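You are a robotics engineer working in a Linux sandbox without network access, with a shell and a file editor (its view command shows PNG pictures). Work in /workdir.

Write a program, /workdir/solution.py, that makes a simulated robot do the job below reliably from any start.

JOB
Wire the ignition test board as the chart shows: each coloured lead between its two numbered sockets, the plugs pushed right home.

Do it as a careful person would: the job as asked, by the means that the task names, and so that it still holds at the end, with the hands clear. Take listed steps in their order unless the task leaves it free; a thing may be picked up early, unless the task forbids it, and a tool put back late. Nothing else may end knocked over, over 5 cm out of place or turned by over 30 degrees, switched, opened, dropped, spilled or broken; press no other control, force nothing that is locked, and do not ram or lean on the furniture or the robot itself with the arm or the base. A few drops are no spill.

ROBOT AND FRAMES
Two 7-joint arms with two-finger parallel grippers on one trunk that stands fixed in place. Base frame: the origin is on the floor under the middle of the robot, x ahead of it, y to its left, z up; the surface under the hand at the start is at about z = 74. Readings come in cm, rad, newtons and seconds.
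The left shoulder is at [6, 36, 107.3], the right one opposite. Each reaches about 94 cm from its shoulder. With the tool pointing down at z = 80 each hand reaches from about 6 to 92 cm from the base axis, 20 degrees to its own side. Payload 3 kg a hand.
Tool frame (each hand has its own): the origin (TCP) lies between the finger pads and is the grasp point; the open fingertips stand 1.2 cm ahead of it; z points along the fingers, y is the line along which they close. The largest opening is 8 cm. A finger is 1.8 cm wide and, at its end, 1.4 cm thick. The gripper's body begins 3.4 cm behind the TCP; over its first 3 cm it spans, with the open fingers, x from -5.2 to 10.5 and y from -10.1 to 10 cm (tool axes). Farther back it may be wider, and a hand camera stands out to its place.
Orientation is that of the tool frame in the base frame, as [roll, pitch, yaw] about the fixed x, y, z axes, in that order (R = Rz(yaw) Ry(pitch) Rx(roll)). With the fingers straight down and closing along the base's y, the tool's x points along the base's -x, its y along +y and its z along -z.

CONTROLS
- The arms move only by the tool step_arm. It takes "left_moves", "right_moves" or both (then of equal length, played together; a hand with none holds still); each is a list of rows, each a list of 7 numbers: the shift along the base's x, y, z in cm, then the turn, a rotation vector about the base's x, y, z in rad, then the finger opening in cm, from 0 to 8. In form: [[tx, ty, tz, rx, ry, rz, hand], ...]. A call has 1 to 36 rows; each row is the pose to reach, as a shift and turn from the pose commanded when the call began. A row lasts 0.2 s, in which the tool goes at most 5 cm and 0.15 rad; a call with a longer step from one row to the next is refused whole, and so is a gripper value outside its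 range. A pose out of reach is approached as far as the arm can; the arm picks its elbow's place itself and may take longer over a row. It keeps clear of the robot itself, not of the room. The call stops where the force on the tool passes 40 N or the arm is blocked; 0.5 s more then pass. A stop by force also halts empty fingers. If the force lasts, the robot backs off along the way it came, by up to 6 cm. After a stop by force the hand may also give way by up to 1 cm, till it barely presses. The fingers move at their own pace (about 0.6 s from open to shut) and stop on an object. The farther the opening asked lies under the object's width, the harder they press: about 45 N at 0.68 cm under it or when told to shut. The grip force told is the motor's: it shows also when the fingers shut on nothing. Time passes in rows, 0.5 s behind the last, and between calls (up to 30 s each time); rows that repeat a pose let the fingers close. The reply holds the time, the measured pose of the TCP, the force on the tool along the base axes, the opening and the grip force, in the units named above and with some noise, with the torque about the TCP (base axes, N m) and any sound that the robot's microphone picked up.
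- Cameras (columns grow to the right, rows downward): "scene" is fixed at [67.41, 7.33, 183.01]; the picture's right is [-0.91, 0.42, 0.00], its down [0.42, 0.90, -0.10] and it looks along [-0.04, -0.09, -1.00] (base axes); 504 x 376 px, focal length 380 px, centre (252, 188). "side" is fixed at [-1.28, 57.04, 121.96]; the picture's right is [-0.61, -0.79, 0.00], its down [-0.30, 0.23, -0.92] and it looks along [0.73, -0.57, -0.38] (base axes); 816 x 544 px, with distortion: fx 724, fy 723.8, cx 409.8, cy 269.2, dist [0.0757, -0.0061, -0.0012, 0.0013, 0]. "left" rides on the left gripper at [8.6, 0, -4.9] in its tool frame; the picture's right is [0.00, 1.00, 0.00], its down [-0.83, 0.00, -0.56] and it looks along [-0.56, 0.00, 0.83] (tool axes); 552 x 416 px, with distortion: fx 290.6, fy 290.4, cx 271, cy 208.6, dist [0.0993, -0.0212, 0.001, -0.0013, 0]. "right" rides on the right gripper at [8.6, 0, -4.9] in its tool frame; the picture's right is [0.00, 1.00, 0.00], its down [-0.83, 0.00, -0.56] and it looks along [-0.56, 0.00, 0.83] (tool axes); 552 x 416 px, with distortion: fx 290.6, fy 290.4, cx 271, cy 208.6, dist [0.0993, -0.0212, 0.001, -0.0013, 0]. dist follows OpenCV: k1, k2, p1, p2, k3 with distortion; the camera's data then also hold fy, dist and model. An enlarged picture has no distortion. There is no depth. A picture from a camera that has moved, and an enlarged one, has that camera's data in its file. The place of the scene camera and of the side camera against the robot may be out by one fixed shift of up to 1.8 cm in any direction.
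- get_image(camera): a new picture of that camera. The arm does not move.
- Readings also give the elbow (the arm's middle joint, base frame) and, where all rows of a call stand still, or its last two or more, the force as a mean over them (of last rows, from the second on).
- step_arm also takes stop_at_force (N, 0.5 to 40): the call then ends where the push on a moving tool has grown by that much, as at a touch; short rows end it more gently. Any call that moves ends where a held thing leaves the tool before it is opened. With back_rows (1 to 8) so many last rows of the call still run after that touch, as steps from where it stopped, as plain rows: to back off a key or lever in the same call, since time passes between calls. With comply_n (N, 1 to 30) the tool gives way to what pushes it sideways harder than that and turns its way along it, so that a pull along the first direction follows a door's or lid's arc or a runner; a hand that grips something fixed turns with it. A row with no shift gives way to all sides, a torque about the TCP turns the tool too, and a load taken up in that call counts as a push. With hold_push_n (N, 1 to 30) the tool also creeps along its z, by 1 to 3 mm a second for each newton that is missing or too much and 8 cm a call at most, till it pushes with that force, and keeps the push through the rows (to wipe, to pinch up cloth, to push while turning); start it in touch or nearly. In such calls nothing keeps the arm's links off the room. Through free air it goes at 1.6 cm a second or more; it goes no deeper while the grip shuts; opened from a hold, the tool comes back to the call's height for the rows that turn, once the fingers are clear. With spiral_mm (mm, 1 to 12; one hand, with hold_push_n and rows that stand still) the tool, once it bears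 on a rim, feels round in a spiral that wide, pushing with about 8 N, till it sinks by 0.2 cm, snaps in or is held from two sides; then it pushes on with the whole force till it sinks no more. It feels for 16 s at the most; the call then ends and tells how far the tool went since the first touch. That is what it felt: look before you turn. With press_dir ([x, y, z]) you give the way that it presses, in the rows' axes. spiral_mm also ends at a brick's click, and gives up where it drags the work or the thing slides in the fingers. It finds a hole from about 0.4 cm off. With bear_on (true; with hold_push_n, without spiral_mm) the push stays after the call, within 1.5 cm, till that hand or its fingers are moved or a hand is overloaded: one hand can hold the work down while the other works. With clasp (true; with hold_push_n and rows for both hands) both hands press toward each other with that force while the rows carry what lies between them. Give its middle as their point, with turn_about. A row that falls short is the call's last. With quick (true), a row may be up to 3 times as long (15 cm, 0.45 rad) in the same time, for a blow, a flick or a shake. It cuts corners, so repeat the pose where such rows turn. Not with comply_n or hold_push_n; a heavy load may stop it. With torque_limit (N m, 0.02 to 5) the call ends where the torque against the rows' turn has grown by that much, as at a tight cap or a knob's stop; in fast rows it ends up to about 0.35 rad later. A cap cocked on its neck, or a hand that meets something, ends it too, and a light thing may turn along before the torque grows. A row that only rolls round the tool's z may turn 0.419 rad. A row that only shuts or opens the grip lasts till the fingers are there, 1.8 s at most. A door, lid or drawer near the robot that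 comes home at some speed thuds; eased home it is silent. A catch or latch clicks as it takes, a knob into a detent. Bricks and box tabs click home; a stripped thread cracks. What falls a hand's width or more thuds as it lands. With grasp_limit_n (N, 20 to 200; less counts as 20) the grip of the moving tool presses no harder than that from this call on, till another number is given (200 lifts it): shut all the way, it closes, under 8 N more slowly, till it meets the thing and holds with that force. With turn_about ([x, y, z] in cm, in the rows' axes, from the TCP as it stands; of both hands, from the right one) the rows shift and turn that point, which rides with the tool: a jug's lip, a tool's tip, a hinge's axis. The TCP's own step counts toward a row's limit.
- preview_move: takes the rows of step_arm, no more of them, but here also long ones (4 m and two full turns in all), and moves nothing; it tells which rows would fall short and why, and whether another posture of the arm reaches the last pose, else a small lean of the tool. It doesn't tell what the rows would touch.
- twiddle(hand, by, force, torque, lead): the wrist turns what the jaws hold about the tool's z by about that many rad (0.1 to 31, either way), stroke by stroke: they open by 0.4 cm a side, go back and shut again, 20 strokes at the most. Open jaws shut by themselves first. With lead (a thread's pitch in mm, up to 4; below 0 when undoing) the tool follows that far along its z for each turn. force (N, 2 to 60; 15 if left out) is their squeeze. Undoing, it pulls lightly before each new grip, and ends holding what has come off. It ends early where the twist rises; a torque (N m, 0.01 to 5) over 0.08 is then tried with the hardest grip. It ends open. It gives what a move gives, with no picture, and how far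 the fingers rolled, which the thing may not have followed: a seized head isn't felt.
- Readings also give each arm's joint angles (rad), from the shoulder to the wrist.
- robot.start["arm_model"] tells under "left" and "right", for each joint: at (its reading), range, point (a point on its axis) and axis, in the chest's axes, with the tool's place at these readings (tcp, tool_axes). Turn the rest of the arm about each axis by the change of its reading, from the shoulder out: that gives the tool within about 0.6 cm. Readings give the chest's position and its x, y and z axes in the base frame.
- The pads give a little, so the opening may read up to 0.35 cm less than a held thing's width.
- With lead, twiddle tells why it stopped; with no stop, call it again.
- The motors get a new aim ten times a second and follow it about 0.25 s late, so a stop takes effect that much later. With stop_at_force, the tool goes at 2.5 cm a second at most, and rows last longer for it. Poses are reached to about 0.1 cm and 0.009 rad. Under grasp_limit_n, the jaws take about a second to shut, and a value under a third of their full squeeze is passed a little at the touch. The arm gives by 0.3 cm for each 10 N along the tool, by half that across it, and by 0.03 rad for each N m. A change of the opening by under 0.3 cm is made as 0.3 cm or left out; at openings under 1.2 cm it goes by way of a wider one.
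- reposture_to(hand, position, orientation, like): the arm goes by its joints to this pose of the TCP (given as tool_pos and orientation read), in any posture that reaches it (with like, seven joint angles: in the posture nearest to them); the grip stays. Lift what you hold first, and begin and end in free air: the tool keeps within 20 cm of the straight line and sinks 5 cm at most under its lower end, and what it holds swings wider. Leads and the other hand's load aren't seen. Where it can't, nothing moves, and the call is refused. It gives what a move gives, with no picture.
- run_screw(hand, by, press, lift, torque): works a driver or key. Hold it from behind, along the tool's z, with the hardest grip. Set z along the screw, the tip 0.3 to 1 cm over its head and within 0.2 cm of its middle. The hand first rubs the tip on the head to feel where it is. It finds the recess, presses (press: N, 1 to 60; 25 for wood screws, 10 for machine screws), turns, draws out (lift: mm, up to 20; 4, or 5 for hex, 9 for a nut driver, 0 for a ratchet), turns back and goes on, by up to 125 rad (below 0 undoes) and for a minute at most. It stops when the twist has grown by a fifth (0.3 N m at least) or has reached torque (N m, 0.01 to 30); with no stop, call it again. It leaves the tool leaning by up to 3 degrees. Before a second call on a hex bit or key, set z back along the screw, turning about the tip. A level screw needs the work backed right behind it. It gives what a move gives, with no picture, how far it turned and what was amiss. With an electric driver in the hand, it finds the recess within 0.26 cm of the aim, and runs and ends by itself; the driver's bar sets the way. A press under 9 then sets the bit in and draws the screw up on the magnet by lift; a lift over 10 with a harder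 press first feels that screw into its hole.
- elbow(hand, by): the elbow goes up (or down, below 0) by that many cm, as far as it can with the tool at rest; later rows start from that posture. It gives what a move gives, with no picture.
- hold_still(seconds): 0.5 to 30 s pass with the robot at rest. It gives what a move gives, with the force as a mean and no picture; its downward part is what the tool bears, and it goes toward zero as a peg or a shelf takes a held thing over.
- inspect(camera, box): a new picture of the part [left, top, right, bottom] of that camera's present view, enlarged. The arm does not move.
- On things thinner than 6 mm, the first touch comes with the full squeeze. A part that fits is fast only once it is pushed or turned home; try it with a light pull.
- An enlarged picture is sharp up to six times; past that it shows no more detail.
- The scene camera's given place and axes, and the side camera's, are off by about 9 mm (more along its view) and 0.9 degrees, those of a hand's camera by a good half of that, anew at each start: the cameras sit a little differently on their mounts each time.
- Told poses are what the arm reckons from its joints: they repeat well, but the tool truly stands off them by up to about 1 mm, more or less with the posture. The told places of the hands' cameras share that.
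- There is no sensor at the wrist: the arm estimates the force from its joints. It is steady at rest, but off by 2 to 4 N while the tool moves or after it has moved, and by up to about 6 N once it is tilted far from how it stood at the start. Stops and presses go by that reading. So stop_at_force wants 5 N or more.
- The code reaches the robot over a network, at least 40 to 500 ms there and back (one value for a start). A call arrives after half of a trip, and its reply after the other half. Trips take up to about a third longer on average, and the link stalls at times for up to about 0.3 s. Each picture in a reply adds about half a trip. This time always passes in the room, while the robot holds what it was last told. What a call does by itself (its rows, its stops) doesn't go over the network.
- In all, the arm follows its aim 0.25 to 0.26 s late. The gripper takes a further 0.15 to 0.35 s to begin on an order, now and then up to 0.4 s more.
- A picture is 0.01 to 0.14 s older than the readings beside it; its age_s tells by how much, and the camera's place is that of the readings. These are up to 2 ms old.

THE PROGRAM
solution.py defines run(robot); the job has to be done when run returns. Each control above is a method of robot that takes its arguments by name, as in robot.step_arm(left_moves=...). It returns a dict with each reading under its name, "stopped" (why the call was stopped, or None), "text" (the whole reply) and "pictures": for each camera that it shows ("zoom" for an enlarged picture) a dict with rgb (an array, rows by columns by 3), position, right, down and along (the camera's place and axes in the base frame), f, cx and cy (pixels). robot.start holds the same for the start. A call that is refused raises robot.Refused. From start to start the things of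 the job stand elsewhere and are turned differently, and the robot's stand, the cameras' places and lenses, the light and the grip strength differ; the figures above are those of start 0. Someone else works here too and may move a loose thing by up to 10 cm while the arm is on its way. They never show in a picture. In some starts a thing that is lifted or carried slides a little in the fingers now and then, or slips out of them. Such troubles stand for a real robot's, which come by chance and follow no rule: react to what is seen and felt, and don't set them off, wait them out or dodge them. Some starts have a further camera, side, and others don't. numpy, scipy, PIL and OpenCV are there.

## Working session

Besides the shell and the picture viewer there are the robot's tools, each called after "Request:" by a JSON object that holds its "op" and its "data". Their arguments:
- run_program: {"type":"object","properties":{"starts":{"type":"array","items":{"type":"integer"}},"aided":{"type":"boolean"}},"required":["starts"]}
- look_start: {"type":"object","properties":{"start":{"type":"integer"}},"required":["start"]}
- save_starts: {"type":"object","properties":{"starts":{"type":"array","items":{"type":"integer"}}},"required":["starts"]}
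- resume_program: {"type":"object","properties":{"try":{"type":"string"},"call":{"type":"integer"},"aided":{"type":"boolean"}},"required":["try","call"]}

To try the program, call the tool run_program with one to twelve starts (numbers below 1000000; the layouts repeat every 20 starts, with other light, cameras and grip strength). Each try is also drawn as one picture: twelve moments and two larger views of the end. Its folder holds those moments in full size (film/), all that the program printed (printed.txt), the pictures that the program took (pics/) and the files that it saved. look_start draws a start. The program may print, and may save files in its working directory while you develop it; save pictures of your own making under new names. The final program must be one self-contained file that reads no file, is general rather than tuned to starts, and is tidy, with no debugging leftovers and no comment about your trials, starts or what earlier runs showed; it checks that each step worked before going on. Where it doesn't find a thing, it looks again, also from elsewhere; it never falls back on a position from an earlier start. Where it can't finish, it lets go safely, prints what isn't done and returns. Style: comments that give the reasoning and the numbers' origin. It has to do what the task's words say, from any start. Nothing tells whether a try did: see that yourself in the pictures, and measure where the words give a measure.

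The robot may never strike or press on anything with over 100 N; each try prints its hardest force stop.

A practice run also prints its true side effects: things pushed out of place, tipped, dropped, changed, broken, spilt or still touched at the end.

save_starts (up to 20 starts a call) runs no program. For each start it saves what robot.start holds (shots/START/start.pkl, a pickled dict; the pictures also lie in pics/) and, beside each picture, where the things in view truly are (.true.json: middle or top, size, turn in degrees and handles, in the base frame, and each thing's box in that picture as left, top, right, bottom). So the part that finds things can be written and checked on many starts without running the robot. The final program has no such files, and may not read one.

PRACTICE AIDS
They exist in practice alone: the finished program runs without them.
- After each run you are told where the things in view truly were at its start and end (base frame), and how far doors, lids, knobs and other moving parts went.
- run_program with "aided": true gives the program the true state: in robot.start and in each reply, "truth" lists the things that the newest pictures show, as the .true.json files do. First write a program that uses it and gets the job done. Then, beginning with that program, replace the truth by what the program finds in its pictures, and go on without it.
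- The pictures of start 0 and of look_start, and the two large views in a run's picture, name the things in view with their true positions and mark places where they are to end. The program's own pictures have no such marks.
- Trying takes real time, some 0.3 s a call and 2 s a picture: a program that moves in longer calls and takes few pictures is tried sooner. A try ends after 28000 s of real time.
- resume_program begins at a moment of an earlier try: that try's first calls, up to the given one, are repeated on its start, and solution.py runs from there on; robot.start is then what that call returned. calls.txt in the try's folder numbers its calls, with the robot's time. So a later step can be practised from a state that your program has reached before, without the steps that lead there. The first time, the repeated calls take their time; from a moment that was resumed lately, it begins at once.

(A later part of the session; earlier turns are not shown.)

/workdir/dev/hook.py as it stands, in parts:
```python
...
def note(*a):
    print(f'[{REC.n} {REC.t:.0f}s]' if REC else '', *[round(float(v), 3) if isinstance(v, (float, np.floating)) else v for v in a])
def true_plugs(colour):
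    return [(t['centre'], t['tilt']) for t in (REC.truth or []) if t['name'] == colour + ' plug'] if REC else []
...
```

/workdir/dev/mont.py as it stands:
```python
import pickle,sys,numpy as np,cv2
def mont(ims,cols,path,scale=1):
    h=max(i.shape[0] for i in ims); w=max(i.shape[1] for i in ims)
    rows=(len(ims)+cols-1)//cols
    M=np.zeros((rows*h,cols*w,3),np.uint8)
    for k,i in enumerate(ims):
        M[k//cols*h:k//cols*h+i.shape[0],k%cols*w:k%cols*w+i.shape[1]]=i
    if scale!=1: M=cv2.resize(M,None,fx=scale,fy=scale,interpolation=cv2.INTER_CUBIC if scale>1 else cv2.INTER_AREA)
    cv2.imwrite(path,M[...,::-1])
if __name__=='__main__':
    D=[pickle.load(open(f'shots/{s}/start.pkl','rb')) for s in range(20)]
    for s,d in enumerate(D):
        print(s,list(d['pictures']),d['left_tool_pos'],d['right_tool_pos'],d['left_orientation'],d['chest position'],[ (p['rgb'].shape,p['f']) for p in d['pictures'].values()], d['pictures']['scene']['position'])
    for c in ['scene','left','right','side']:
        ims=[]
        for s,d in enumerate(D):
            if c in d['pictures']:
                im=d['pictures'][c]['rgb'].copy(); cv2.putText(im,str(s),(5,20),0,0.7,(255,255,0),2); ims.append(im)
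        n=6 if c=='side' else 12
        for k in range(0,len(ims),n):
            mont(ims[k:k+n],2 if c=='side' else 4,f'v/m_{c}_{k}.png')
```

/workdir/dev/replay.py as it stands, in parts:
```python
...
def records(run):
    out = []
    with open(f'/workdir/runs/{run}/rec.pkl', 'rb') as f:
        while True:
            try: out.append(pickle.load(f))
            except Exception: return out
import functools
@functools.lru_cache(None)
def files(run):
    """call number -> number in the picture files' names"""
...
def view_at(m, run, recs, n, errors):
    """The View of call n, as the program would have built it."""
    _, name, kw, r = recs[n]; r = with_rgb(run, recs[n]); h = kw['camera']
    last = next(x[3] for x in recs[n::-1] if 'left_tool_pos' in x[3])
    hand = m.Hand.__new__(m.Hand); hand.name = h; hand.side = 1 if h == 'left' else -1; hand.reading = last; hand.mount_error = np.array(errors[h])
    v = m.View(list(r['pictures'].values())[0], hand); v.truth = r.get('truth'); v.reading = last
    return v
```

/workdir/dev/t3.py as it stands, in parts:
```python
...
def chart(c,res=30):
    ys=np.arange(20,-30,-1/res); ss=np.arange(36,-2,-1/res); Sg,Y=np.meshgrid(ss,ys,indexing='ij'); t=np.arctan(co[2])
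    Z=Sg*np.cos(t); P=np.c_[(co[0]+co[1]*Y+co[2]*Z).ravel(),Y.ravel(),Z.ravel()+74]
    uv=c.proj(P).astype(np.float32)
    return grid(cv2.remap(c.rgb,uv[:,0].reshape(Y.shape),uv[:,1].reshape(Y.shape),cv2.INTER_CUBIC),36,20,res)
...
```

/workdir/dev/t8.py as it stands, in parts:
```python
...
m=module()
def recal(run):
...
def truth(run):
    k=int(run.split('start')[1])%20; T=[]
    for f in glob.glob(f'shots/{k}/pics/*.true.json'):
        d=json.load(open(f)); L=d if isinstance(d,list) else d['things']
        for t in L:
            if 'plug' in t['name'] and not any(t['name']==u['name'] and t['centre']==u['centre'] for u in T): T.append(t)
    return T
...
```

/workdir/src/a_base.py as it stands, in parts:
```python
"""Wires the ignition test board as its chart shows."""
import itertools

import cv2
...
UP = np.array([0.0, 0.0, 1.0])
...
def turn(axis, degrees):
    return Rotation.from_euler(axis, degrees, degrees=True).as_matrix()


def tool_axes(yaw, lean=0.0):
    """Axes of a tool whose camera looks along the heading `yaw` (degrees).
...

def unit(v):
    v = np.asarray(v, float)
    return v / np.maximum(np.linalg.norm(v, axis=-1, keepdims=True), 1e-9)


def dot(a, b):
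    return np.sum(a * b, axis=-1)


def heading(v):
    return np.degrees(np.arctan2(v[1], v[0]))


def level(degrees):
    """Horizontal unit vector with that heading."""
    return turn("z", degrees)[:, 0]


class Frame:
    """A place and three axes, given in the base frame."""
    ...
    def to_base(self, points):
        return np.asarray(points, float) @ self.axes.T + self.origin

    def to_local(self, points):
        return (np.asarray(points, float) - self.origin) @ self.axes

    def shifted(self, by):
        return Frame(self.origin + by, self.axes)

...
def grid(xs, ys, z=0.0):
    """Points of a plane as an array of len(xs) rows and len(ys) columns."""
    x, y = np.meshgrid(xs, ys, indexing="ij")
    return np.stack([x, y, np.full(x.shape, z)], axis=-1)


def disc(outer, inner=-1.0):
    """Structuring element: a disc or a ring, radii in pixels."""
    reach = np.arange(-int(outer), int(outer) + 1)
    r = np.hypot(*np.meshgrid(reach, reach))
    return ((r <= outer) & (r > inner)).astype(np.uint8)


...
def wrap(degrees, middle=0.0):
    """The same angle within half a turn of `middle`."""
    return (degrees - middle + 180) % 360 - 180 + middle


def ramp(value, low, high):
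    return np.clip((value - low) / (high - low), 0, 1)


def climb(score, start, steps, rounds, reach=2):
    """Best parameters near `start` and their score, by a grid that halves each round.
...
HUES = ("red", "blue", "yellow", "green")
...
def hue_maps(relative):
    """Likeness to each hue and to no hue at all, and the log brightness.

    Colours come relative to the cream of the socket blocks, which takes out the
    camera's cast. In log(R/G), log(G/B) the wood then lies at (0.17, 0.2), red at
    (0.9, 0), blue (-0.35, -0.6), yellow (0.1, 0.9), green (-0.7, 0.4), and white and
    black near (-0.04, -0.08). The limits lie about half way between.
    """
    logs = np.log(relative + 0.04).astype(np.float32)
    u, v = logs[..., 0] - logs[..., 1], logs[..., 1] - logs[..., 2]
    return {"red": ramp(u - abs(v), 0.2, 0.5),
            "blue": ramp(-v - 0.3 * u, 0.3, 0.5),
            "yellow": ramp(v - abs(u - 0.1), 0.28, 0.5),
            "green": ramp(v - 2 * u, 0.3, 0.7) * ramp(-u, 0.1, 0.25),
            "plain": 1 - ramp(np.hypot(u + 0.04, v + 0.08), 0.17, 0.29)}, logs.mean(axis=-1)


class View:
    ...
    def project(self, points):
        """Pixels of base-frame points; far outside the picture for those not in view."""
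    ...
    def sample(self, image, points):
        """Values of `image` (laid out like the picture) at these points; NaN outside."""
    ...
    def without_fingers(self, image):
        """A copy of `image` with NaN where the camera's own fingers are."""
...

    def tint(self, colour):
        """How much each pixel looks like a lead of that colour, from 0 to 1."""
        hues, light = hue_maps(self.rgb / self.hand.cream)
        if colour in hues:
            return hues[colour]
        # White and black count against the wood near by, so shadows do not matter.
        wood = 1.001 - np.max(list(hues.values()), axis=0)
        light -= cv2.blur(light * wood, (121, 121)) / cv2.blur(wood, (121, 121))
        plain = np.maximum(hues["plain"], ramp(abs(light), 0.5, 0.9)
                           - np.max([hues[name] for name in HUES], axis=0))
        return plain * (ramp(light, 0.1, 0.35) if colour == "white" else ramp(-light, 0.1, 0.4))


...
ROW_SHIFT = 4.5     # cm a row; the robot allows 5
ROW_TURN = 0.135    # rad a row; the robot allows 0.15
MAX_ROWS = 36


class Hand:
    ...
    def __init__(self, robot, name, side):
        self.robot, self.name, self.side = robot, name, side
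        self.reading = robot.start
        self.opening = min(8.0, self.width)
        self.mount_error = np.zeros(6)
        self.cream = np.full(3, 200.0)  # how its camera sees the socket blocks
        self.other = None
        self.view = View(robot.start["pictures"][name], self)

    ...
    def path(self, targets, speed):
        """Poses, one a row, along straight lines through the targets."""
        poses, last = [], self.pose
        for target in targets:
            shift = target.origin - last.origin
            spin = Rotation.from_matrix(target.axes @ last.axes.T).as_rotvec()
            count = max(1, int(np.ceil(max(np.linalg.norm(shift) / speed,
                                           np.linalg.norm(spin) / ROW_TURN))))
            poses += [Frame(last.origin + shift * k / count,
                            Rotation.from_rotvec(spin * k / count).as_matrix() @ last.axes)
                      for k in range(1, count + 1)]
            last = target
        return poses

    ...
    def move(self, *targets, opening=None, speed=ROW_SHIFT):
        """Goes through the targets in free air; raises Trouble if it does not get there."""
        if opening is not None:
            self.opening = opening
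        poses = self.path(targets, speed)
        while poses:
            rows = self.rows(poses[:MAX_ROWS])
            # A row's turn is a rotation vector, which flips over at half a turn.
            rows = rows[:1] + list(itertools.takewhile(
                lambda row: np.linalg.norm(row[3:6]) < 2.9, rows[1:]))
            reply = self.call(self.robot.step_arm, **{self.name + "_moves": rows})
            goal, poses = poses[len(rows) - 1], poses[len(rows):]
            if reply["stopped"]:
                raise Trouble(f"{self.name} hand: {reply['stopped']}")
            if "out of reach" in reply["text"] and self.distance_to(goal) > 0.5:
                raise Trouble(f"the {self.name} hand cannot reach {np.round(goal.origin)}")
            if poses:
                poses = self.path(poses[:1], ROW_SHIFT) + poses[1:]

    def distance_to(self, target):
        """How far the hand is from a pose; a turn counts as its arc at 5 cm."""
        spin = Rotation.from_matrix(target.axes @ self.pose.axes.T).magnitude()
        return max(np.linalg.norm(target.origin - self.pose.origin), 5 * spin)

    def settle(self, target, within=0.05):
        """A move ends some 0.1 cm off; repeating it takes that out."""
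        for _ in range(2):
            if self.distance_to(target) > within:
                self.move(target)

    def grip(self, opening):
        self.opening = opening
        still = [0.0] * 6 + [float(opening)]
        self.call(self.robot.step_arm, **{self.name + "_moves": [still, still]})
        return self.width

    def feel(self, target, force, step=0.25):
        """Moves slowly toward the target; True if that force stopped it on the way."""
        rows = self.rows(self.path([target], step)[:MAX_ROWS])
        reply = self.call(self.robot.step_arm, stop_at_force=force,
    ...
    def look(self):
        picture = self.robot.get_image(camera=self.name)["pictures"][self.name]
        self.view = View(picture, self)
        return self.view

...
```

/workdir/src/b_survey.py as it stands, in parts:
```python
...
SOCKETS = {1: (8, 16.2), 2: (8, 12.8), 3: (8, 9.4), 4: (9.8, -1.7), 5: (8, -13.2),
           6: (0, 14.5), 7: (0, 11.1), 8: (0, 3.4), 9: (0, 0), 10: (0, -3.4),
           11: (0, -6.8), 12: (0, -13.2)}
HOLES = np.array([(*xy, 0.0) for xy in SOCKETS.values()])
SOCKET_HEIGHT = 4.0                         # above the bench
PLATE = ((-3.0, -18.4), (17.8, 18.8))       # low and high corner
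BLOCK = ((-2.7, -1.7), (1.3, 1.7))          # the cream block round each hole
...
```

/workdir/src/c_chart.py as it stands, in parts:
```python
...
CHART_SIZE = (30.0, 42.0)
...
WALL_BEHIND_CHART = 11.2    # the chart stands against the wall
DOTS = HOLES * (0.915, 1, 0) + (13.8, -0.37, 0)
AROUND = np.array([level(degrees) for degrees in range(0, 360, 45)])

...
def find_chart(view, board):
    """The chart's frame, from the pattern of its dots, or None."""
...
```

```bash
cd /workdir && python3 - <<'EOF'
s=open('src/a_base.py').read()
s=s.replace('import itertools\n','import functools\nimport itertools\n')
s=s.replace('''    def tint(self, colour):
        """How much each pixel looks like a lead of that colour, from 0 to 1."""
        hues, light = hue_maps(self.rgb / self.hand.cream)
        if colour in hues:
            return hues[colour]
        # White and black count against the wood near by, so shadows do not matter.
        wood = 1.001 - np.max(list(hues.values()), axis=0)
        light -= cv2.blur(light * wood, (121, 121)) / cv2.blur(wood, (121, 121))
        plain = np.maximum(hues["plain"], ramp(abs(light), 0.5, 0.9)
                           - np.max([hues[name] for name in HUES], axis=0))
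        return plain * (ramp(light, 0.1, 0.35) if colour == "white" else ramp(-light, 0.1, 0.4))
''','''    @functools.cached_property
    def tints(self):
        """For each lead colour and for "wood", how much each pixel looks like it, 0 to 1."""
        hues, light = hue_maps(self.rgb / self.hand.cream)
        wood = 1.001 - np.max(list(hues.values()), axis=0)
        # White and black count against the wood near by, so that shadows do not matter.
        light -= cv2.blur(light * wood, (121, 121)) / cv2.blur(wood, (121, 121))
        plain = hues.pop("plain")
        plain = np.maximum(plain, ramp(abs(light), 0.5, 0.9) - np.max(list(hues.values()), axis=0))
        hues.update(white=plain * ramp(light, 0.1, 0.35), black=plain * ramp(-light, 0.1, 0.4),
                    wood=wood)
        return {name: self.without_fingers(cv2.GaussianBlur(image, (0, 0), 0.7))
                for name, image in hues.items()}
''')
s=s.replace('''ROW_TURN = 0.135    # rad a row; the robot allows 0.15
''','''ROW_TURN = 0.135    # rad a row; the robot allows 0.15
ROW_ROLL = 0.35     # rad a row about the fingers' own axis; the robot allows 0.419
''')
s=s.replace('''MAX_ROWS = 36
''','''MAX_ROWS = 36
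SHOULDER = np.array([6.0, 36.0, 107.3])
''')
s=s.replace('''        self.robot, self.name, self.side = robot, name, side
''','''        self.robot, self.name, self.side = robot, name, side
        self.shoulder = SHOULDER * (1, side, 1)
''')
s=s.replace('''            count = max(1, int(np.ceil(max(np.linalg.norm(shift) / speed,
                                           np.linalg.norm(spin) / ROW_TURN))))
''','''            rolls = not shift.any() and np.allclose(target.axes[:, 2], last.axes[:, 2])
            count = max(1, int(np.ceil(max(
                np.linalg.norm(shift) / speed,
                np.linalg.norm(spin) / (ROW_ROLL if rolls else ROW_TURN)))))
''')
s=s.replace('''            if poses:
                poses = self.path(poses[:1], ROW_SHIFT) + poses[1:]
''','''            if poses:
                poses = self.path(poses[:1], ROW_SHIFT) + poses[1:]

    def easiest_yaw(self, place):
        """The middle of the wrist's range there; it turns 164 degrees either way."""
        return heading(place - self.shoulder) - 45 * self.side

    def can_turn_to(self, pose):
        return abs(wrap(yaw_and_lean(pose)[0] - self.easiest_yaw(pose.origin))) < 150

    def travel(self, *targets, **options):
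        """Like move, but the wrist turns the way round that its range allows."""
        def values(pose):
            yaw, lean = yaw_and_lean(pose)
            return np.array([*pose.origin, wrap(yaw, self.easiest_yaw(pose.origin)), lean])

        poses = []
        for start, end in itertools.pairwise(map(values, (self.pose, *targets))):
            parts = int(abs(end - start)[3:].max() / 50) + 1
            poses += [Frame(step[:3], tool_axes(*step[3:]))
                      for step in np.linspace(start, end, parts + 1)[1:]]
        self.move(*poses, **options)
''')
s=s.replace('''def unit(v):''','''def yaw_and_lean(pose):
    yaw = heading(pose.axes[:, 1]) - 90
    return yaw, np.degrees(np.arctan2(pose.axes[:, 2] @ level(yaw), -pose.axes[2, 2]))


def unit(v):''')
s=s.replace('''def level(degrees):
    """Horizontal unit vector with that heading."""
    return turn("z", degrees)[:, 0]
''','''def level(degrees):
    """Horizontal unit vectors with these headings."""
    angle = np.radians(degrees)
    return np.stack([np.cos(angle), np.sin(angle), 0 * angle], axis=-1)
''')
open('src/a_base.py','w').write(s)
s=open('src/c_chart.py').read()
s=s.replace("AROUND = np.array([level(degrees) for degrees in range(0, 360, 45)])","AROUND = level(np.arange(0, 360, 45))")
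open('src/c_chart.py','w').write(s)
EOF
python3 --version
cat > src/d_room.py <<'EOF'

# ---------------------------------------------------------------- what is in the way

# The board's parts in its frame, measured in pictures: low corner, high corner, round?
BOARD_PARTS = [((*PLATE[0], -4), (*PLATE[1], -2.1), False),
               ((9.5, 8.8, -4), (17.5, 16.8, 0), True),         # stator
               ((1.5, 9.6, -4), (4.8, 16, 0), False),           # heat sink
               ((1.7, -5.8, -4), (6, 2.4, 0), False),           # ignition unit
               ((11.5, -6, -4), (17, 4, 1.2), False),           # coil
               ((9.6, -17.3, -4), (17.8, -9.1, 2.2), True),     # lamp
               ((2.2, -14.6, -4), (4.4, -11.8, 0.9), False)]    # button, with 0.5 cm to spare
BOARD_PARTS += [(hole + (*BLOCK[0], -4), hole + (*BLOCK[1], 0), False) for hole in HOLES]
BENCH_DEPTH, BENCH_HALF_WIDTH = 38.0, 50.5      # from the wall, and from the chart's middle
SILL_DEPTH, SILL_HEIGHT = 10.0, 44.0            # the window sill over the bench


@functools.cache
def hand_shape(opening):
    """Balls (x, y, z, radius in the tool frame) that outline the gripper and wrist."""
    def sheet(xs, ys, z, radius=0.0):
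        return [(x, y, z, radius) for x in xs for y in ys]

    balls = []
    for side in (-1, 1):
        for z, half, thick in ((1.2, 0.9, 1.5), (0.2, 0.9, 1.5), (-0.8, 1.0, 1.6), (-2.2, 1.2, 2.6)):
            balls += sheet((-half, 0, half), side * (opening / 2 + np.linspace(0, thick, 3)), z)
    for z in (-3.4, -6.0, -9.0):
        balls += sheet((-2, -1, 0, 1, 2), np.linspace(-10.2, 10.2, 21), z)
    for z in (-4.5, -8.4):
        balls += sheet((-5.2, -4), (-2.5, -1.2, 0, 1.2, 2.5), z)
    balls += [(9.3, 0, -6.3, 2.3)] + [(0, 0, z, 6.0) for z in (-14, -19, -24)]
    return np.array(balls)


class Bench:
    """Where the board, the chart and the wall are, and which sockets are filled."""

    def __init__(self, board, chart):
        self.board, self.chart = board, chart
        self.z = board.origin[2] - SOCKET_HEIGHT
        self.wall = chart.origin[0] + WALL_BEHIND_CHART
        self.seated = {}    # socket: the hand that pushed the plug home, and its pose then
        room = Frame((self.wall, chart.origin[1], self.z), np.eye(3))
        half = CHART_SIZE[1] / 2
        self.solids = [(board, *part) for part in BOARD_PARTS] + [
            (chart, (0, -half, -20), (CHART_SIZE[0], half, 0.3), False),
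            (room, (0, -200, 0), (50, 200, 200), False),
            (room, (-SILL_DEPTH, -200, SILL_HEIGHT), (50, 200, 200), False)]

    def hole(self, socket):
        return self.board.to_base((*SOCKETS[socket], 0))

    def distance(self, points):
        """From each point to the nearest fixed thing or seated plug, but for the bench top."""
        # A seated plug is 3.6 cm high, and its cord goes on upright for a bit.
        plugs = [(Frame(self.hole(socket), np.eye(3)), (-r, -r, 0), (r, r, top), True)
                 for socket in self.seated for r, top in ((0.6, 2.7), (0.3, 4.2))]
        nearest = np.inf
        for frame, low, high, is_round in self.solids + plugs:
            half = np.subtract(high, low) / 2
            offset = abs(frame.to_local(points) - low - half)
            if is_round:
                offset[..., 0], offset[..., 1] = np.hypot(offset[..., 0], offset[..., 1]), 0
            outside = offset - half
            nearest = np.minimum(nearest, np.linalg.norm(np.maximum(outside, 0), axis=-1)
                                 + np.minimum(outside.max(axis=-1), 0))
        return nearest

    def clearance(self, poses, opening):
        """The least room round the hand in any of these poses."""
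        balls = hand_shape(opening)
        return (self.distance(np.array([pose.to_base(balls[:, :3]) for pose in poses]))
                - balls[:, 3]).min()

    def is_bare(self, points):
        """Which points are over the bench top and beside everything that stands on it."""
        return ((self.distance(points) > 0.3) & (points[..., 0] > self.wall - BENCH_DEPTH)
                & (abs(points[..., 1] - self.chart.origin[1]) < BENCH_HALF_WIDTH))

    def beside(self, side, x, y, height):
        """A place on one side of the board: from socket 9 ahead and outward, over the bench."""
        return np.array([self.board.origin[0] + x, self.board.origin[1] + side * y, self.z + height])

    def way_down(self, pose):
        """Poses from free air down to a pose on the bench, under the sill where need be."""
        ahead = max(0.0, pose.origin[0] - (self.wall - SILL_DEPTH - 11.5))
        return [pose.shifted((-ahead, 0, 10)), pose.shifted((-0.3 * ahead, 0, 7)),
                pose.shifted((0, 0, 3.5)), pose]
EOF
cat > src/e_find.py <<'EOF'

# ---------------------------------------------------------------- finding the leads

# A plug, measured in pictures. Lengths along its axis count from the body's middle.
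BODY_RADIUS, BODY_HALF, PIN_LENGTH = 0.6, 1.3, 0.9
TIP = BODY_HALF + PIN_LENGTH
CORD_RADIUS = 0.2


def outline_pairs(gap):
    """Points just inside and just outside a plug's outline, and each pair's weight.

    A point is (along the axis, sideways, onward in the picture, share of the bulge
    that an end shows when seen aslant).
    """
    pairs = []
    for side in (-1, 1):
        pairs += [((t, side * (BODY_RADIUS - gap), 0, 0), (t, side * (BODY_RADIUS + gap), 0, 0), 1)
                  for t in (-1.1, -0.55, 0, 0.55, 1.1)]
        pairs += [((BODY_HALF, side * 0.4, -gap, 0.45), (BODY_HALF, side * 0.4, gap, 0.45), 2.5),
                  ((-BODY_HALF, side * 0.45, gap, -0.3),
                   (-BODY_HALF, side * 0.58, -gap - 0.1, -0.3), 1.5),
                  ((-1.9, 0, 0, 0), (-2.1, side * (0.4 + gap), 0, 0), 1)]     # the boot
    pairs.append(((-2.7, 0, 0, 0), (TIP + 0.6, 0, 0, 0), 3))    # cord behind, none ahead
    return [np.array(column, float) for column in zip(*pairs)]


def outline_match(view, colour, centres, axes, gap):
    """How well plugs at these places fit the patches of that colour, up to 1."""
    ray = unit(centres - view.camera.origin)
    facing = dot(ray, axes)[:, None]
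    onward = unit(axes - facing * ray)
    basis = np.stack([axes, unit(np.cross(axes, ray)), onward, abs(facing) * onward], axis=1)
    inner, outer, weights = outline_pairs(gap)
    inside, outside = (view.sample(view.tints[colour], centres[:, None] + points @ basis)
                       for points in (inner, outer))
    return np.nan_to_num(inside - outside) @ weights / weights.sum()


class Plug:
    """A loose plug on the bench, fitted to several pictures.

    Its `state` is x, y, the heading of the pin, how far the pin dips (the cord may
    hold the boot up) and how far it is off the wood (it may lie on a cord).
    """

    def __init__(self, bench, views, colour, state, steps):
        def place(states):
            x, y, yaw, dip, lift = states.T
            dip = np.radians(dip)
            z = bench.z + BODY_RADIUS * np.cos(dip) + BODY_HALF * abs(np.sin(dip)) + lift
            return (np.stack([x, y, z], axis=-1),
                    level(yaw) * np.cos(dip)[:, None] - UP * np.sin(dip)[:, None])

        def matches(states, gap):
            return np.array([outline_match(view, colour, *place(states), gap) for view in views])

        def score(states, gap):  # lying flat is likeliest
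            return (matches(states, gap).mean(axis=0) - 0.0015 * abs(states[:, 3])
                    - 0.05 * abs(states[:, 4]) + np.minimum(states[:, 4], 0))

        state, _ = climb(lambda states: score(states, 0.25), state, steps, 1)
        self.state, _ = climb(lambda states: score(states, 0.14), state, np.divide(steps, 2), 3, 1)
        self.matches = matches(self.state[None], 0.22)[:, 0]
        self.centre, self.axis = (value[0] for value in place(self.state[None]))


def scan(hand, bench, again=False):
    """Two pictures from above of the bench on the hand's side of the board."""
    views = []
    for x, y, height in ((13, 26, 21), (2, 30, 20)) if again else ((4, 32, 19), (12, 29, 17)):
        pose = Frame(bench.beside(hand.side, x, y, height), tool_axes(-90 * hand.side, -28))
        hand.travel(pose, pose, opening=8)
        views.append(hand.look())
    return views


def bench_plan(bench, views, colour, height, step):
    """Points of a level plane over the bench, and how much all views show the colour there."""
    points = grid(np.arange(bench.wall - BENCH_DEPTH, bench.wall, step),
                  bench.chart.origin[1] + views[0].hand.side * np.arange(0, BENCH_HALF_WIDTH, step),
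                  bench.z + height)
    seen = np.nan_to_num(np.min([view.sample(view.tints[colour], points) for view in views], axis=0))
    seen[seen > 0] *= bench.is_bare(points[seen > 0])
    return points, seen


def find_plugs(bench, views, colour):
    """The plugs of that colour that lie on the bench, the surest first."""
    step = 0.15
    points, seen = bench_plan(bench, views, colour, BODY_RADIUS, step)
    kernel = disc(BODY_RADIUS / step)
    thick = cv2.filter2D(seen, -1, kernel / kernel.sum())   # a cord fills 0.4 of the disc
    offsets = np.array(list(itertools.product(*[np.arange(-3, 4) * 0.3] * 2, range(0, 360, 15))))
    plugs = []
    for _ in range(8):
        if thick.max() < 0.45:
            break
        spot = points.reshape(-1, 3)[thick.argmax()]
        thick[np.linalg.norm(points - spot, axis=-1) < 1.3] = 0
        centres = spot + offsets * (1, 1, 0)
        match = np.mean([outline_match(view, colour, centres, level(offsets[:, 2]), 0.3)
                         for view in views], axis=0)
        if match.max() > 0.3:
            best = match.argmax()
            plugs.append(Plug(bench, views, colour, (*centres[best, :2], offsets[best, 2], 0, 0),
                              (0.16, 0.16, 6, 12, 0.25)))
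    found = []
    for plug in sorted(plugs, key=lambda plug: -plug.matches.mean()):
        if (plug.matches.mean() > 0.45 and plug.matches.min() > 0.25
                and all(np.linalg.norm(plug.centre - other.centre) > 1.1 for other in found)):
            found.append(plug)
    note("plugs", colour, [(p.state.round(2), p.matches.round(2)) for p in found], [round(p.matches.mean(), 2) for p in plugs], true_plugs(colour))
    return found


def find_cord(bench, views, colour):
    """Places where that colour's cord lies on the bench, and its heading at each."""
    points, seen = bench_plan(bench, views, colour, CORD_RADIUS, 0.2)
    places = points[seen > 0.5]
    yaws = np.arange(0, 180, 15)
    line = places[:, None, None] + level(yaws)[:, None] * np.array([[-0.9], [0], [0.9]])
    across = 0.55 * level(yaws + 90)[:, None]
    ridge = np.zeros((len(places), len(yaws)))
    for view in views if len(places) else ():
        middle, left, right = (view.sample(view.tints[colour], line + k * across) for k in (0, 1, -1))
        ridge += np.nan_to_num(middle - np.maximum(left, right)).mean(axis=-1) / len(views)
    return [(place, yaws[row.argmax()]) for place, row in zip(places, ridge) if row.max() > 0.5]
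EOF
cat > dev/t10.py <<'EOF'
import sys; sys.path.insert(0,'dev')
from t8 import *
from mont import mont
import time
ims=[]; m.note=lambda *a:None
for run in sorted(os.listdir('runs')):
    if not run.startswith('010'): continue
    o,ax,err,cream=recal(run); board=m.Frame(o,ax); recs=records(run); ns=[r[0] for r in recs if r[1]=='get_image']; T=truth(run)
    v=view_at(m,run,recs,ns[-5],err); ch=m.find_chart(v,board); bench=m.Bench(board,ch)
    for pair in (ns[-4:-2],ns[-2:]):
        views=[view_at(m,run,recs,n,err) for n in pair]
        for v in views: v.hand.cream=cream[v.hand.name]
        im=views[0].rgb.astype(np.uint8).copy(); s=run[-3:]; t0=time.time()
        for c in m.COLOURS:
            P=m.find_plugs(bench,views,c); C=m.find_cord(bench,views,c)
            for p,y in C: cv2.circle(im,tuple(int(a) for a in views[0].project(p)),0,(255,0,255),1)
            if P or C: s+=f' | {c} c{len(C)}'
            for p in P:
                a,b=views[0].project(np.array([p.centre,p.centre+3.5*p.axis])); cv2.line(im,tuple(int(x) for x in a),tuple(int(x) for x in b),(0,255,255),1)
                e=[np.array(t['centre'])-p.centre for t in T if t['name']==c+' plug']; e=min(e,key=np.linalg.norm) if e else None
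                s+=f' {p.matches.mean():.2f}'+(f'({e@p.axis:.2f},{np.cross(p.axis,e)[2]:.2f},{e[2]:.2f})' if e is not None else '')
        print(s,round(time.time()-t0,1)); ims.append(im)
mont(ims[8:20],4,'v/a.png')
EOF
python3 dev/t10.py 2>&1 | grep -v Warn
```

```text
Python 3.13.15
200 | red c328 0.98(0.02,-0.00,-0.00) 0.56(-1.85,0.25,-0.00) 0.53(-17.28,5.61,-0.00) | blue c240 0.96(0.18,0.05,-0.35) 0.93(0.12,0.03,-0.10) | white c262 0.94(-0.03,0.02,-0.04) 0.93(0.14,0.20,-0.35) 1.2
200 | yellow c367 0.91(-0.14,0.11,-0.32) 0.76(-0.04,-0.11,-0.04) 0.53(-16.06,-10.07,-0.00) 0.47(-4.78,0.05,-0.00) 0.47(-16.23,0.20,-0.00) | green c313 0.97(-0.00,0.03,-0.04) 0.95(0.04,-0.01,-0.00) 0.57(-1.53,0.12,-0.41) 0.54(-1.65,-0.21,-0.00) | black c4 0.60 0.52 1.6
201 | red c368 0.98(-0.10,0.08,0.02) 0.97(-0.04,0.05,0.02) 0.82(-0.03,0.18,-1.07) 0.47(-4.07,-0.09,0.02) | blue c292 0.95(0.02,0.10,0.02) 0.93(0.03,0.03,0.02) 0.56(-1.69,-0.25,0.02) | white c174 0.95(-0.02,0.01,0.02) 0.89(0.01,0.14,-0.11) 0.54(-1.69,-0.24,0.02) 0.53(-1.72,-0.27,0.02) 0.47(-3.91,0.21,0.02) | black c9 1.5
201 | yellow c116 0.97(-0.01,-0.01,-0.33) 0.56(-1.84,0.42,-0.46) 0.51(-10.17,1.74,-0.01) 0.49(8.83,-1.90,-0.32) 0.49(7.64,-1.95,-0.04) 0.48(-4.50,0.06,0.02) | green c343 0.98(0.02,-0.09,0.02) 0.97(0.06,-0.05,-0.14) 0.57(-1.77,-0.13,-0.01) 0.56(-1.61,-0.19,-0.01) | black c72 0.82 0.81 1.4
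204 | red c241 0.99(0.06,0.03,-0.02) 0.98(0.09,0.00,-0.08) | blue c305 0.94(0.14,0.08,-0.05) 0.94(0.13,0.07,-0.02) | white c131 0.95(0.07,0.12,-0.18) 0.94(0.13,-0.02,-0.09) 0.56(-1.69,-0.18,-0.08) 1.4
204 | yellow c141 0.98(-0.15,-0.07,-0.34) 0.54(-1.96,0.47,-0.02) 0.52(-7.42,-0.34,-0.21) 0.48(-4.57,0.19,-0.05) 0.47(-12.28,1.05,-0.05) | green c345 0.98(-0.11,-0.05,-0.02) 0.97(-0.02,-0.13,-0.18) 0.56(-1.56,-0.09,-0.05) 0.55(-1.39,-0.03,-0.05) | black c174 0.89 0.85 0.53 1.6
205 | red c223 0.99(-0.13,-0.15,-0.06) 0.97(-0.15,-0.12,0.04) 0.57(-1.49,0.38,-0.22) | blue c180 0.95(0.14,-0.04,-0.43) 0.91(-0.13,-0.11,0.04) | white c286 0.93(-0.28,-0.16,0.07) 0.93(-0.21,-0.07,0.04) 0.53(-1.58,-0.04,0.07) 1.2
205 | yellow c117 0.98(-0.01,0.11,-0.25) 0.53(-2.03,0.22,0.07) 0.52(-10.07,1.60,0.04) 0.49(8.09,-1.89,0.01) 0.48(-4.96,-0.01,0.07) | green c330 0.99(0.03,0.05,0.04) 0.97(0.02,-0.05,0.01) 0.55(-1.49,-0.11,0.04) | black c78 0.82 0.77 1.4
207 | red c241 0.99(-0.06,-0.01,-0.07) 0.99(-0.00,-0.01,-0.04) 0.59(-1.52,-0.17,-0.04) 0.56(-1.59,0.19,-0.04) 0.49(-9.85,0.69,-0.04) 0.48(-12.65,-1.29,-0.04) | blue c281 0.95(-0.02,-0.01,-0.04) 0.93(0.06,-0.04,-0.04) | white c216 0.96(0.03,-0.01,-0.04) 0.84(0.12,-0.10,-0.04) 0.45(6.40,1.65,-0.04) 1.5
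207 | yellow c372 0.94(-0.04,0.03,-0.10) 0.89(-0.13,-0.06,-0.57) 0.53(-1.43,0.23,-0.04) 0.51(-1.95,0.33,-0.04) 0.47(-4.46,-0.09,-0.04) | green c316 0.97(-0.05,0.02,-0.04) 0.95(-0.04,0.02,-0.07) 0.57(-1.51,-0.20,-0.11) 0.55(-1.71,0.13,-0.04) | black c31 0.63 0.55 1.4
208 | red c156 0.99(0.01,-0.10,-0.07) 0.58(-1.69,-0.14,-0.10) | blue c295 0.96(-0.01,-0.13,-0.07) 0.93(0.06,-0.10,-0.07) | white c315 0.96(-0.14,0.11,-0.54) 0.96(-0.02,-0.05,-0.38) 0.48(-12.57,15.06,-0.03) 1.3
208 | yellow c386 0.90(-0.04,0.10,-0.23) 0.54(-1.42,-0.30,-0.32) 0.53(-16.60,-3.90,-0.03) 0.51(-17.18,-7.00,-0.03) | green c331 0.96(0.02,0.12,-0.03) 0.95(0.05,0.11,-0.03) 0.53(-1.84,0.11,-0.03) 0.48(-12.79,-14.09,-0.03) | black c7 0.70 0.61 1.6
210 | red c264 0.99(-0.12,0.09,0.03) 0.99(-0.05,0.02,0.03) 0.59(-1.65,0.09,0.00) 0.56(-17.21,6.23,0.03) 0.48(-9.39,0.04,0.00) | blue c294 0.96(-0.02,0.08,0.03) 0.95(-0.05,0.14,-0.00) 0.55(-1.57,0.02,0.03) | white c249 0.96(-0.08,0.09,-0.19) 0.96(-0.07,0.09,-0.10) 0.57(-1.71,-0.22,0.03) 0.46(-3.97,0.14,0.03) | black c4 1.5
210 | yellow c361 0.94(0.01,-0.05,-0.16) 0.87(-0.00,-0.06,-0.26) 0.52(-16.54,-9.34,0.03) 0.51(-1.89,0.42,0.03) 0.47(-5.30,-0.09,0.03) | green c319 0.97(0.12,-0.16,-0.07) 0.97(0.12,-0.05,-0.00) 0.55(-1.90,-0.24,0.03) | black c1 0.56 0.54 1.6
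214 | red c273 0.99(-0.18,-0.04,-0.08) 0.71(-0.12,-0.04,-0.08) 0.57(-1.36,-0.09,-0.11) 0.54(-1.50,0.17,-0.14) 0.50(-9.18,-16.80,-0.02) | blue c269 0.95(-0.07,0.09,0.02) 0.93(-0.05,0.04,-0.02) 0.55(-1.42,-0.12,-0.02) | white c333 0.95(0.02,0.11,-0.27) 0.95(-0.14,0.03,-0.05) 1.3
214 | yellow c196 0.98(0.03,0.06,-0.14) 0.97(0.11,0.05,-0.30) 0.86(-0.28,0.28,-1.23) 0.53(-2.05,0.34,0.02) 0.48(-16.34,-0.07,0.02) 0.47(-4.79,0.01,0.02) | green c324 0.97(0.03,-0.09,-0.05) 0.96(0.01,-0.02,0.02) | black c180 0.82 0.52 1.3
215 | red c349 0.99(-0.07,-0.02,-0.36) 0.98(0.04,0.04,-0.27) | blue c225 0.93(0.07,0.09,-0.17) 0.93(0.07,0.08,-0.14) 0.54(-1.62,-0.23,-0.17) | white c186 0.96(0.09,0.16,-0.26) 0.90(0.08,0.17,-0.33) 1.5
215 | yellow c406 0.95(0.01,-0.04,-0.24) 0.92(0.05,0.01,-0.36) 0.55(-1.49,-0.15,-0.11) 0.52(-1.79,0.28,-0.07) 0.50(-17.17,-6.29,-0.24) 0.46(5.37,0.73,-0.07) | green c333 0.98(0.03,-0.10,-0.11) 0.97(-0.00,-0.03,-0.07) 0.57(-1.78,-0.15,-0.33) 0.57(-1.54,-0.14,-0.14) | black c26 0.64 0.58 1.5
217 | red c260 0.99(-0.08,-0.03,-0.13) | blue c235 0.97(0.23,0.04,-0.45) 0.93(0.12,0.09,-0.35) | white c184 0.95(-0.08,0.17,-0.44) 0.94(-0.14,0.23,-0.44) 0.46(-10.08,0.82,-0.00) 1.1
217 | yellow c126 0.97(-0.12,0.06,-0.62) 0.74(0.03,0.06,-0.13) 0.53(-1.94,-0.34,-0.00) 0.51(10.19,2.41,-0.48) 0.47(5.95,0.87,-0.04) 0.47(-4.07,0.08,-0.00) | green c340 0.98(0.04,-0.03,-0.00) 0.97(0.02,-0.03,-0.07) 0.58(-1.65,-0.18,-0.38) 0.57(-1.57,-0.14,-0.04) | black c122 0.79 0.70 1.4
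218 | red c333 0.99(-0.03,0.00,0.01) 0.98(-0.05,0.01,-0.02) 0.60(-1.48,0.17,-0.33) 0.56(-1.77,0.21,0.01) 0.49(-4.05,0.08,-0.02) | blue c312 0.96(-0.02,0.01,-0.02) 0.95(-0.06,0.03,-0.31) | white c311 0.96(-0.07,0.10,-0.09) 0.95(-0.06,0.05,-0.15) 0.59(-1.26,-0.14,-0.46) 0.56(-1.22,-0.05,-0.33) 0.45(7.52,-1.46,0.01) 0.45(-4.01,0.13,0.01) 1.4
218 | yellow c218 0.97(0.03,0.09,-0.18) 0.94(-0.04,0.09,-0.34) 0.54(-1.44,0.15,-0.21) 0.53(-1.49,0.14,-0.02) 0.48(-6.24,-0.25,0.01) | green c317 0.96(0.10,0.02,-0.05) 0.95(0.09,-0.06,-0.21) 0.58(-1.35,-0.17,-0.24) 0.58(-1.60,-0.24,-0.31) | black c127 0.86 0.67 0.53 1.5
219 | red c161 0.99(0.12,0.02,0.04) 0.85(0.15,-0.14,-1.02) | blue c303 0.96(0.15,0.01,0.04) 0.94(0.11,-0.05,0.04) | white c158 0.96(-0.01,0.09,-0.19) 0.92(0.11,0.13,-0.25) 0.57(-1.57,-0.32,-0.13) 1.3
219 | yellow c369 0.82(-0.15,-0.01,-0.60) 0.71(-0.19,0.01,-0.09) 0.52(-17.11,-7.03,0.00) 0.47(-10.61,2.30,0.04) 0.46(-16.81,-0.65,0.01) 0.46(14.23,1.63,0.04) | green c315 0.97(-0.05,-0.01,0.00) 0.95(-0.05,0.03,0.01) 0.60(-1.36,0.14,-0.39) | black c11 0.77 0.76 1.4
```

```bash
cd /workdir && cat > dev/t11.py <<'EOF'
import sys; sys.path.insert(0,'dev')
from t8 import *
from mont import mont
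ims=[]; m.note=lambda *a:None
for run in ('010_start200','010_start210','010_start219','010_start204'):
    o,ax,err,cream=recal(run); board=m.Frame(o,ax); recs=records(run); ns=[r[0] for r in recs if r[1]=='get_image']
    v=view_at(m,run,recs,ns[-1],err); v.hand.cream=cream['right']
    G=m.grid(o[0]+np.arange(34,0,-.1),o[1]-np.arange(17,50,.1),74.5)
    ims.append(np.nan_to_num(v.sample(v.rgb,G)).astype(np.uint8))
    h,l=m.hue_maps(v.rgb/v.hand.cream)
    ims.append((np.nan_to_num(np.dstack([v.sample(v.tints[c],G) for c in ('yellow','green','black')]))*255).astype(np.uint8))
    ims.append((np.nan_to_num(np.dstack([v.sample(x,G) for x in (h['plain'],h['plain'],v.tints['white'])]))*255).astype(np.uint8))
    ims.append(np.dstack([np.clip(np.nan_to_num(v.sample(l,G))*150+230,0,255)]*3).astype(np.uint8))
mont(ims,4,'v/a.png')
EOF
python3 dev/t11.py 2>&1 | grep -v Warn
```

```text
(no output)
```

View /workdir/v/a.png

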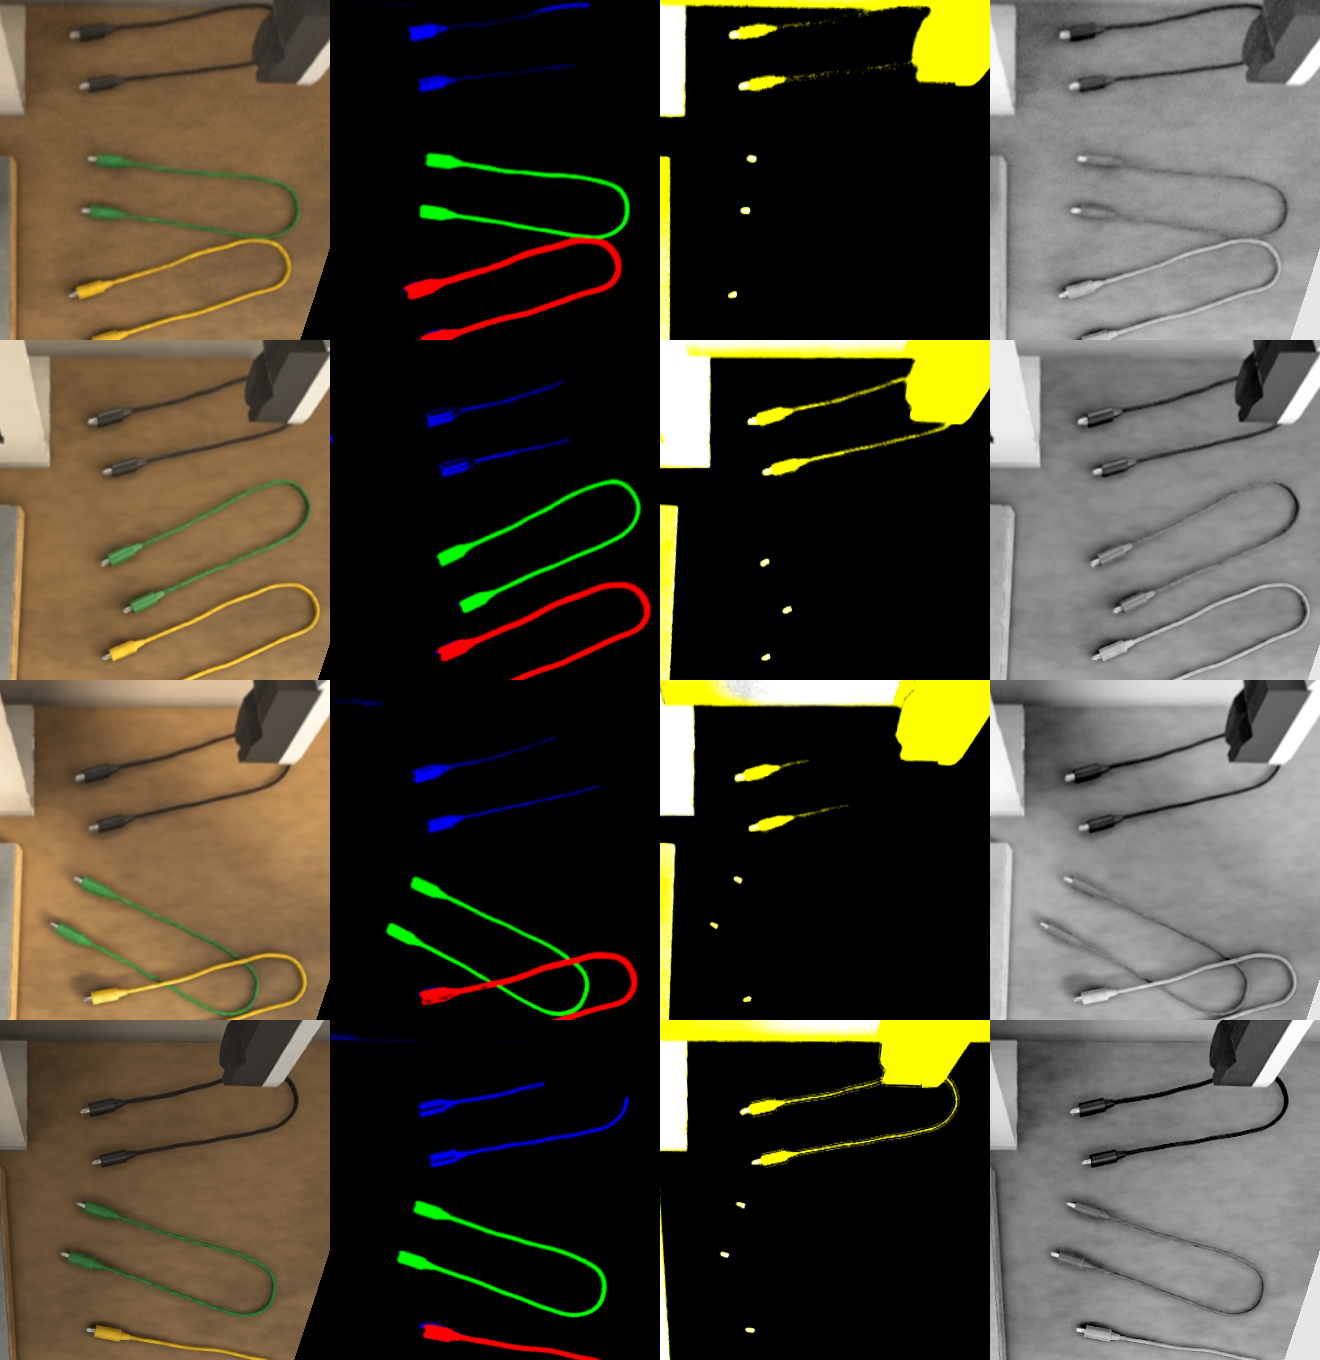

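```bash
cd /workdir && python3 - <<'EOF'
s=open('src/a_base.py').read()
old=s[s.index('        plain = hues.pop("plain")'):s.index('        return {name: self.without_fingers')]
s=s.replace(old,'''        # Blur takes the plain hue from a thin cord, but leaves it bright or dark. A glint
        # on black plastic is about as bright as the wood.
        plain, hueless = hues.pop("plain"), 1 - np.max(list(hues.values()), axis=0)
        hues.update(white=np.maximum(plain * ramp(light, 0.1, 0.35), hueless * ramp(light, 0.35, 0.7)),
                    black=np.maximum(plain * ramp(light, 0.2, -0.1), hueless * ramp(light, -0.25, -0.55)),
                    wood=wood)
''')
s=s.replace('''"red": ramp(u - abs(v), 0.2, 0.5),''','''"red": ramp(u - abs(v), 0.25, 0.6),''')
s=s.replace('''"yellow": ramp(v - abs(u - 0.1), 0.28, 0.5),''','''"yellow": ramp(v - abs(u - 0.1), 0.3, 0.58),''')
open('src/a_base.py','w').write(s)
s=open('src/e_find.py').read()
s=s.replace('''        if (plug.matches.mean() > 0.45 and plug.matches.min() > 0.25
                and all(np.linalg.norm(plug.centre - other.centre) > 1.1 for other in found)):''','''        # A blurred stretch of cord matches up to 0.6, a plug in full view over 0.85.
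        if (plug.matches.mean() > 0.63 and plug.matches.min() > 0.3
                and all(np.linalg.norm(plug.centre - other.centre) > 1.1 for other in found)):''')
s=s.replace('''- 0.0015 * abs(states[:, 3])
                    - 0.05 * abs(states[:, 4])''','''- 0.002 * abs(states[:, 3])
                    - 0.12 * abs(states[:, 4])''')
open('src/e_find.py','w').write(s)
EOF
python3 dev/t10.py 2>&1 | grep -v Warn | cut -c1-230
```

```text
200 | red c303 0.98(0.03,0.00,-0.00) | blue c240 0.95(0.14,0.03,-0.29) 0.92(0.09,0.02,-0.04) | white c262 0.94(-0.02,0.05,-0.10) 0.92(0.10,0.17,-0.29) | black c64 1.5
200 | yellow c379 0.94(-0.15,0.07,-0.10) 0.87(-0.13,0.06,-0.23) | green c313 0.97(-0.00,0.03,-0.04) 0.95(0.04,-0.01,-0.00) | black c152 0.74 0.65 1.7
201 | red c344 0.98(-0.08,0.08,0.02) 0.97(-0.03,0.05,0.02) | blue c292 0.95(0.02,0.10,0.02) 0.93(0.03,0.03,0.02) | white c174 0.95(-0.02,0.01,0.02) 0.89(-0.01,0.10,-0.04) | black c180 1.8
201 | yellow c113 0.97(-0.03,-0.05,-0.08) | green c343 0.98(0.02,-0.09,0.02) 0.97(0.06,-0.05,-0.14) | black c295 0.90 0.87 1.6
204 | red c230 0.98(0.06,0.04,-0.02) 0.98(0.16,0.00,-0.18) | blue c305 0.94(0.14,0.08,-0.05) 0.94(0.13,0.07,-0.02) | white c130 0.95(0.09,0.09,-0.15) 0.94(0.13,-0.02,-0.09) | black c101 1.3
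204 | yellow c141 0.98(-0.15,-0.10,-0.15) | green c345 0.98(-0.11,-0.05,-0.02) 0.97(-0.02,-0.13,-0.18) | black c254 0.94 0.92 1.7
205 | red c208 0.99(0.08,-0.19,-0.38) 0.97(-0.15,-0.12,0.07) | blue c180 0.95(0.10,-0.04,-0.38) 0.91(-0.13,-0.11,0.04) | white c286 0.93(-0.28,-0.16,0.07) 0.93(-0.23,-0.08,0.07) | black c33 1.2
205 | yellow c113 0.99(-0.06,0.09,0.01) | green c330 0.99(0.03,0.05,0.04) 0.97(-0.01,-0.01,0.07) | black c174 0.88 0.87 1.5
207 | red c232 0.98(-0.03,-0.02,-0.07) 0.98(0.02,-0.01,-0.04) | blue c281 0.95(-0.02,-0.01,-0.04) 0.93(0.06,-0.04,-0.04) | white c216 0.96(0.03,-0.01,-0.04) 0.84(0.12,-0.10,-0.04) | black c122 1.6
207 | yellow c375 0.96(-0.05,0.02,-0.07) 0.91(-0.17,-0.01,-0.07) | green c316 0.97(-0.05,0.02,-0.04) 0.95(-0.05,0.02,-0.04) | black c191 0.88 0.82 1.7
208 | red c149 0.98(0.03,-0.08,-0.03) | blue c295 0.96(-0.01,-0.13,-0.07) 0.93(0.06,-0.10,-0.07) | white c314 0.96(-0.05,-0.05,-0.38) 0.96(-0.09,0.04,-0.41) | black c169 1.4
208 | yellow c378 0.93(-0.04,0.09,-0.03) | green c331 0.96(0.02,0.12,-0.03) 0.95(0.05,0.11,-0.03) | black c164 0.88 0.73 1.8
210 | red c258 0.99(-0.09,0.09,-0.00) 0.98(-0.05,0.01,0.03) | blue c294 0.96(-0.02,0.08,0.03) 0.95(-0.08,0.14,0.03) | white c250 0.96(-0.08,0.03,-0.07) 0.95(-0.07,0.05,-0.04) | black c200 1.6
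210 | yellow c364 0.94(-0.01,-0.08,-0.00) 0.89(-0.02,-0.06,-0.04) | green c319 0.97(0.11,-0.16,-0.04) 0.97(0.12,-0.05,-0.00) | black c153 0.84 0.82 1.8
214 | red c244 0.98(-0.16,-0.04,-0.02) 0.71(-0.12,-0.03,-0.05) | blue c269 0.95(-0.07,0.09,0.02) 0.93(-0.05,0.04,-0.02) | white c333 0.94(-0.15,0.02,-0.02) 0.94(-0.15,-0.07,0.02) | black c65 1.3
214 | yellow c195 0.98(0.04,0.04,-0.05) 0.97(0.10,0.04,-0.11) | green c324 0.97(-0.01,-0.07,0.02) 0.96(0.01,-0.02,0.02) | black c258 0.94 1.6
215 | red c322 0.98(-0.05,-0.00,-0.07) 0.97(0.06,0.06,-0.24) | blue c225 0.93(0.08,0.05,-0.11) 0.93(0.07,0.06,-0.11) | white c186 0.95(0.08,0.04,-0.11) 0.90(0.06,-0.01,-0.14) | black c121 1.4
215 | yellow c409 0.96(-0.01,-0.05,-0.17) 0.94(0.03,0.02,-0.20) | green c333 0.98(0.03,-0.09,-0.07) 0.97(-0.00,-0.03,-0.07) | black c211 0.89 0.84 1.6
217 | red c228 0.98(-0.11,-0.02,-0.04) | blue c235 0.96(0.16,0.04,-0.35) 0.93(0.06,0.05,-0.26) | white c184 0.93(-0.12,0.09,-0.23) 0.93(-0.02,0.05,-0.23) | black c99 1.2
217 | yellow c124 0.98(-0.05,0.05,-0.43) 0.74(0.04,0.04,-0.07) | green c340 0.98(0.05,-0.04,-0.00) 0.97(0.03,-0.04,-0.07) | black c289 0.92 0.85 1.7
218 | red c314 0.99(-0.00,-0.00,0.01) 0.98(-0.02,0.02,0.01) | blue c312 0.96(-0.03,0.00,-0.02) 0.95(0.01,-0.07,-0.02) | white c311 0.96(-0.12,0.05,0.01) 0.95(-0.10,0.02,-0.09) | black c198 1.4
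218 | yellow c221 0.97(0.04,0.08,-0.15) 0.94(-0.05,0.09,-0.09) | green c317 0.96(0.10,0.02,-0.05) 0.95(0.06,-0.06,-0.18) | black c194 0.86 0.71 1.7
219 | red c151 0.99(0.13,0.02,0.04) | blue c303 0.96(0.15,0.01,0.04) 0.94(0.11,-0.05,0.04) | white c158 0.96(0.02,0.00,-0.06) 0.92(0.13,0.11,-0.22) | black c146 1.4
219 | yellow c357 0.74(-0.18,0.02,-0.06) 0.67(-0.19,0.01,-0.03) | green c315 0.97(-0.05,-0.01,0.00) 0.96(-0.05,0.03,0.04) | black c205 0.89 0.82 1.6
```

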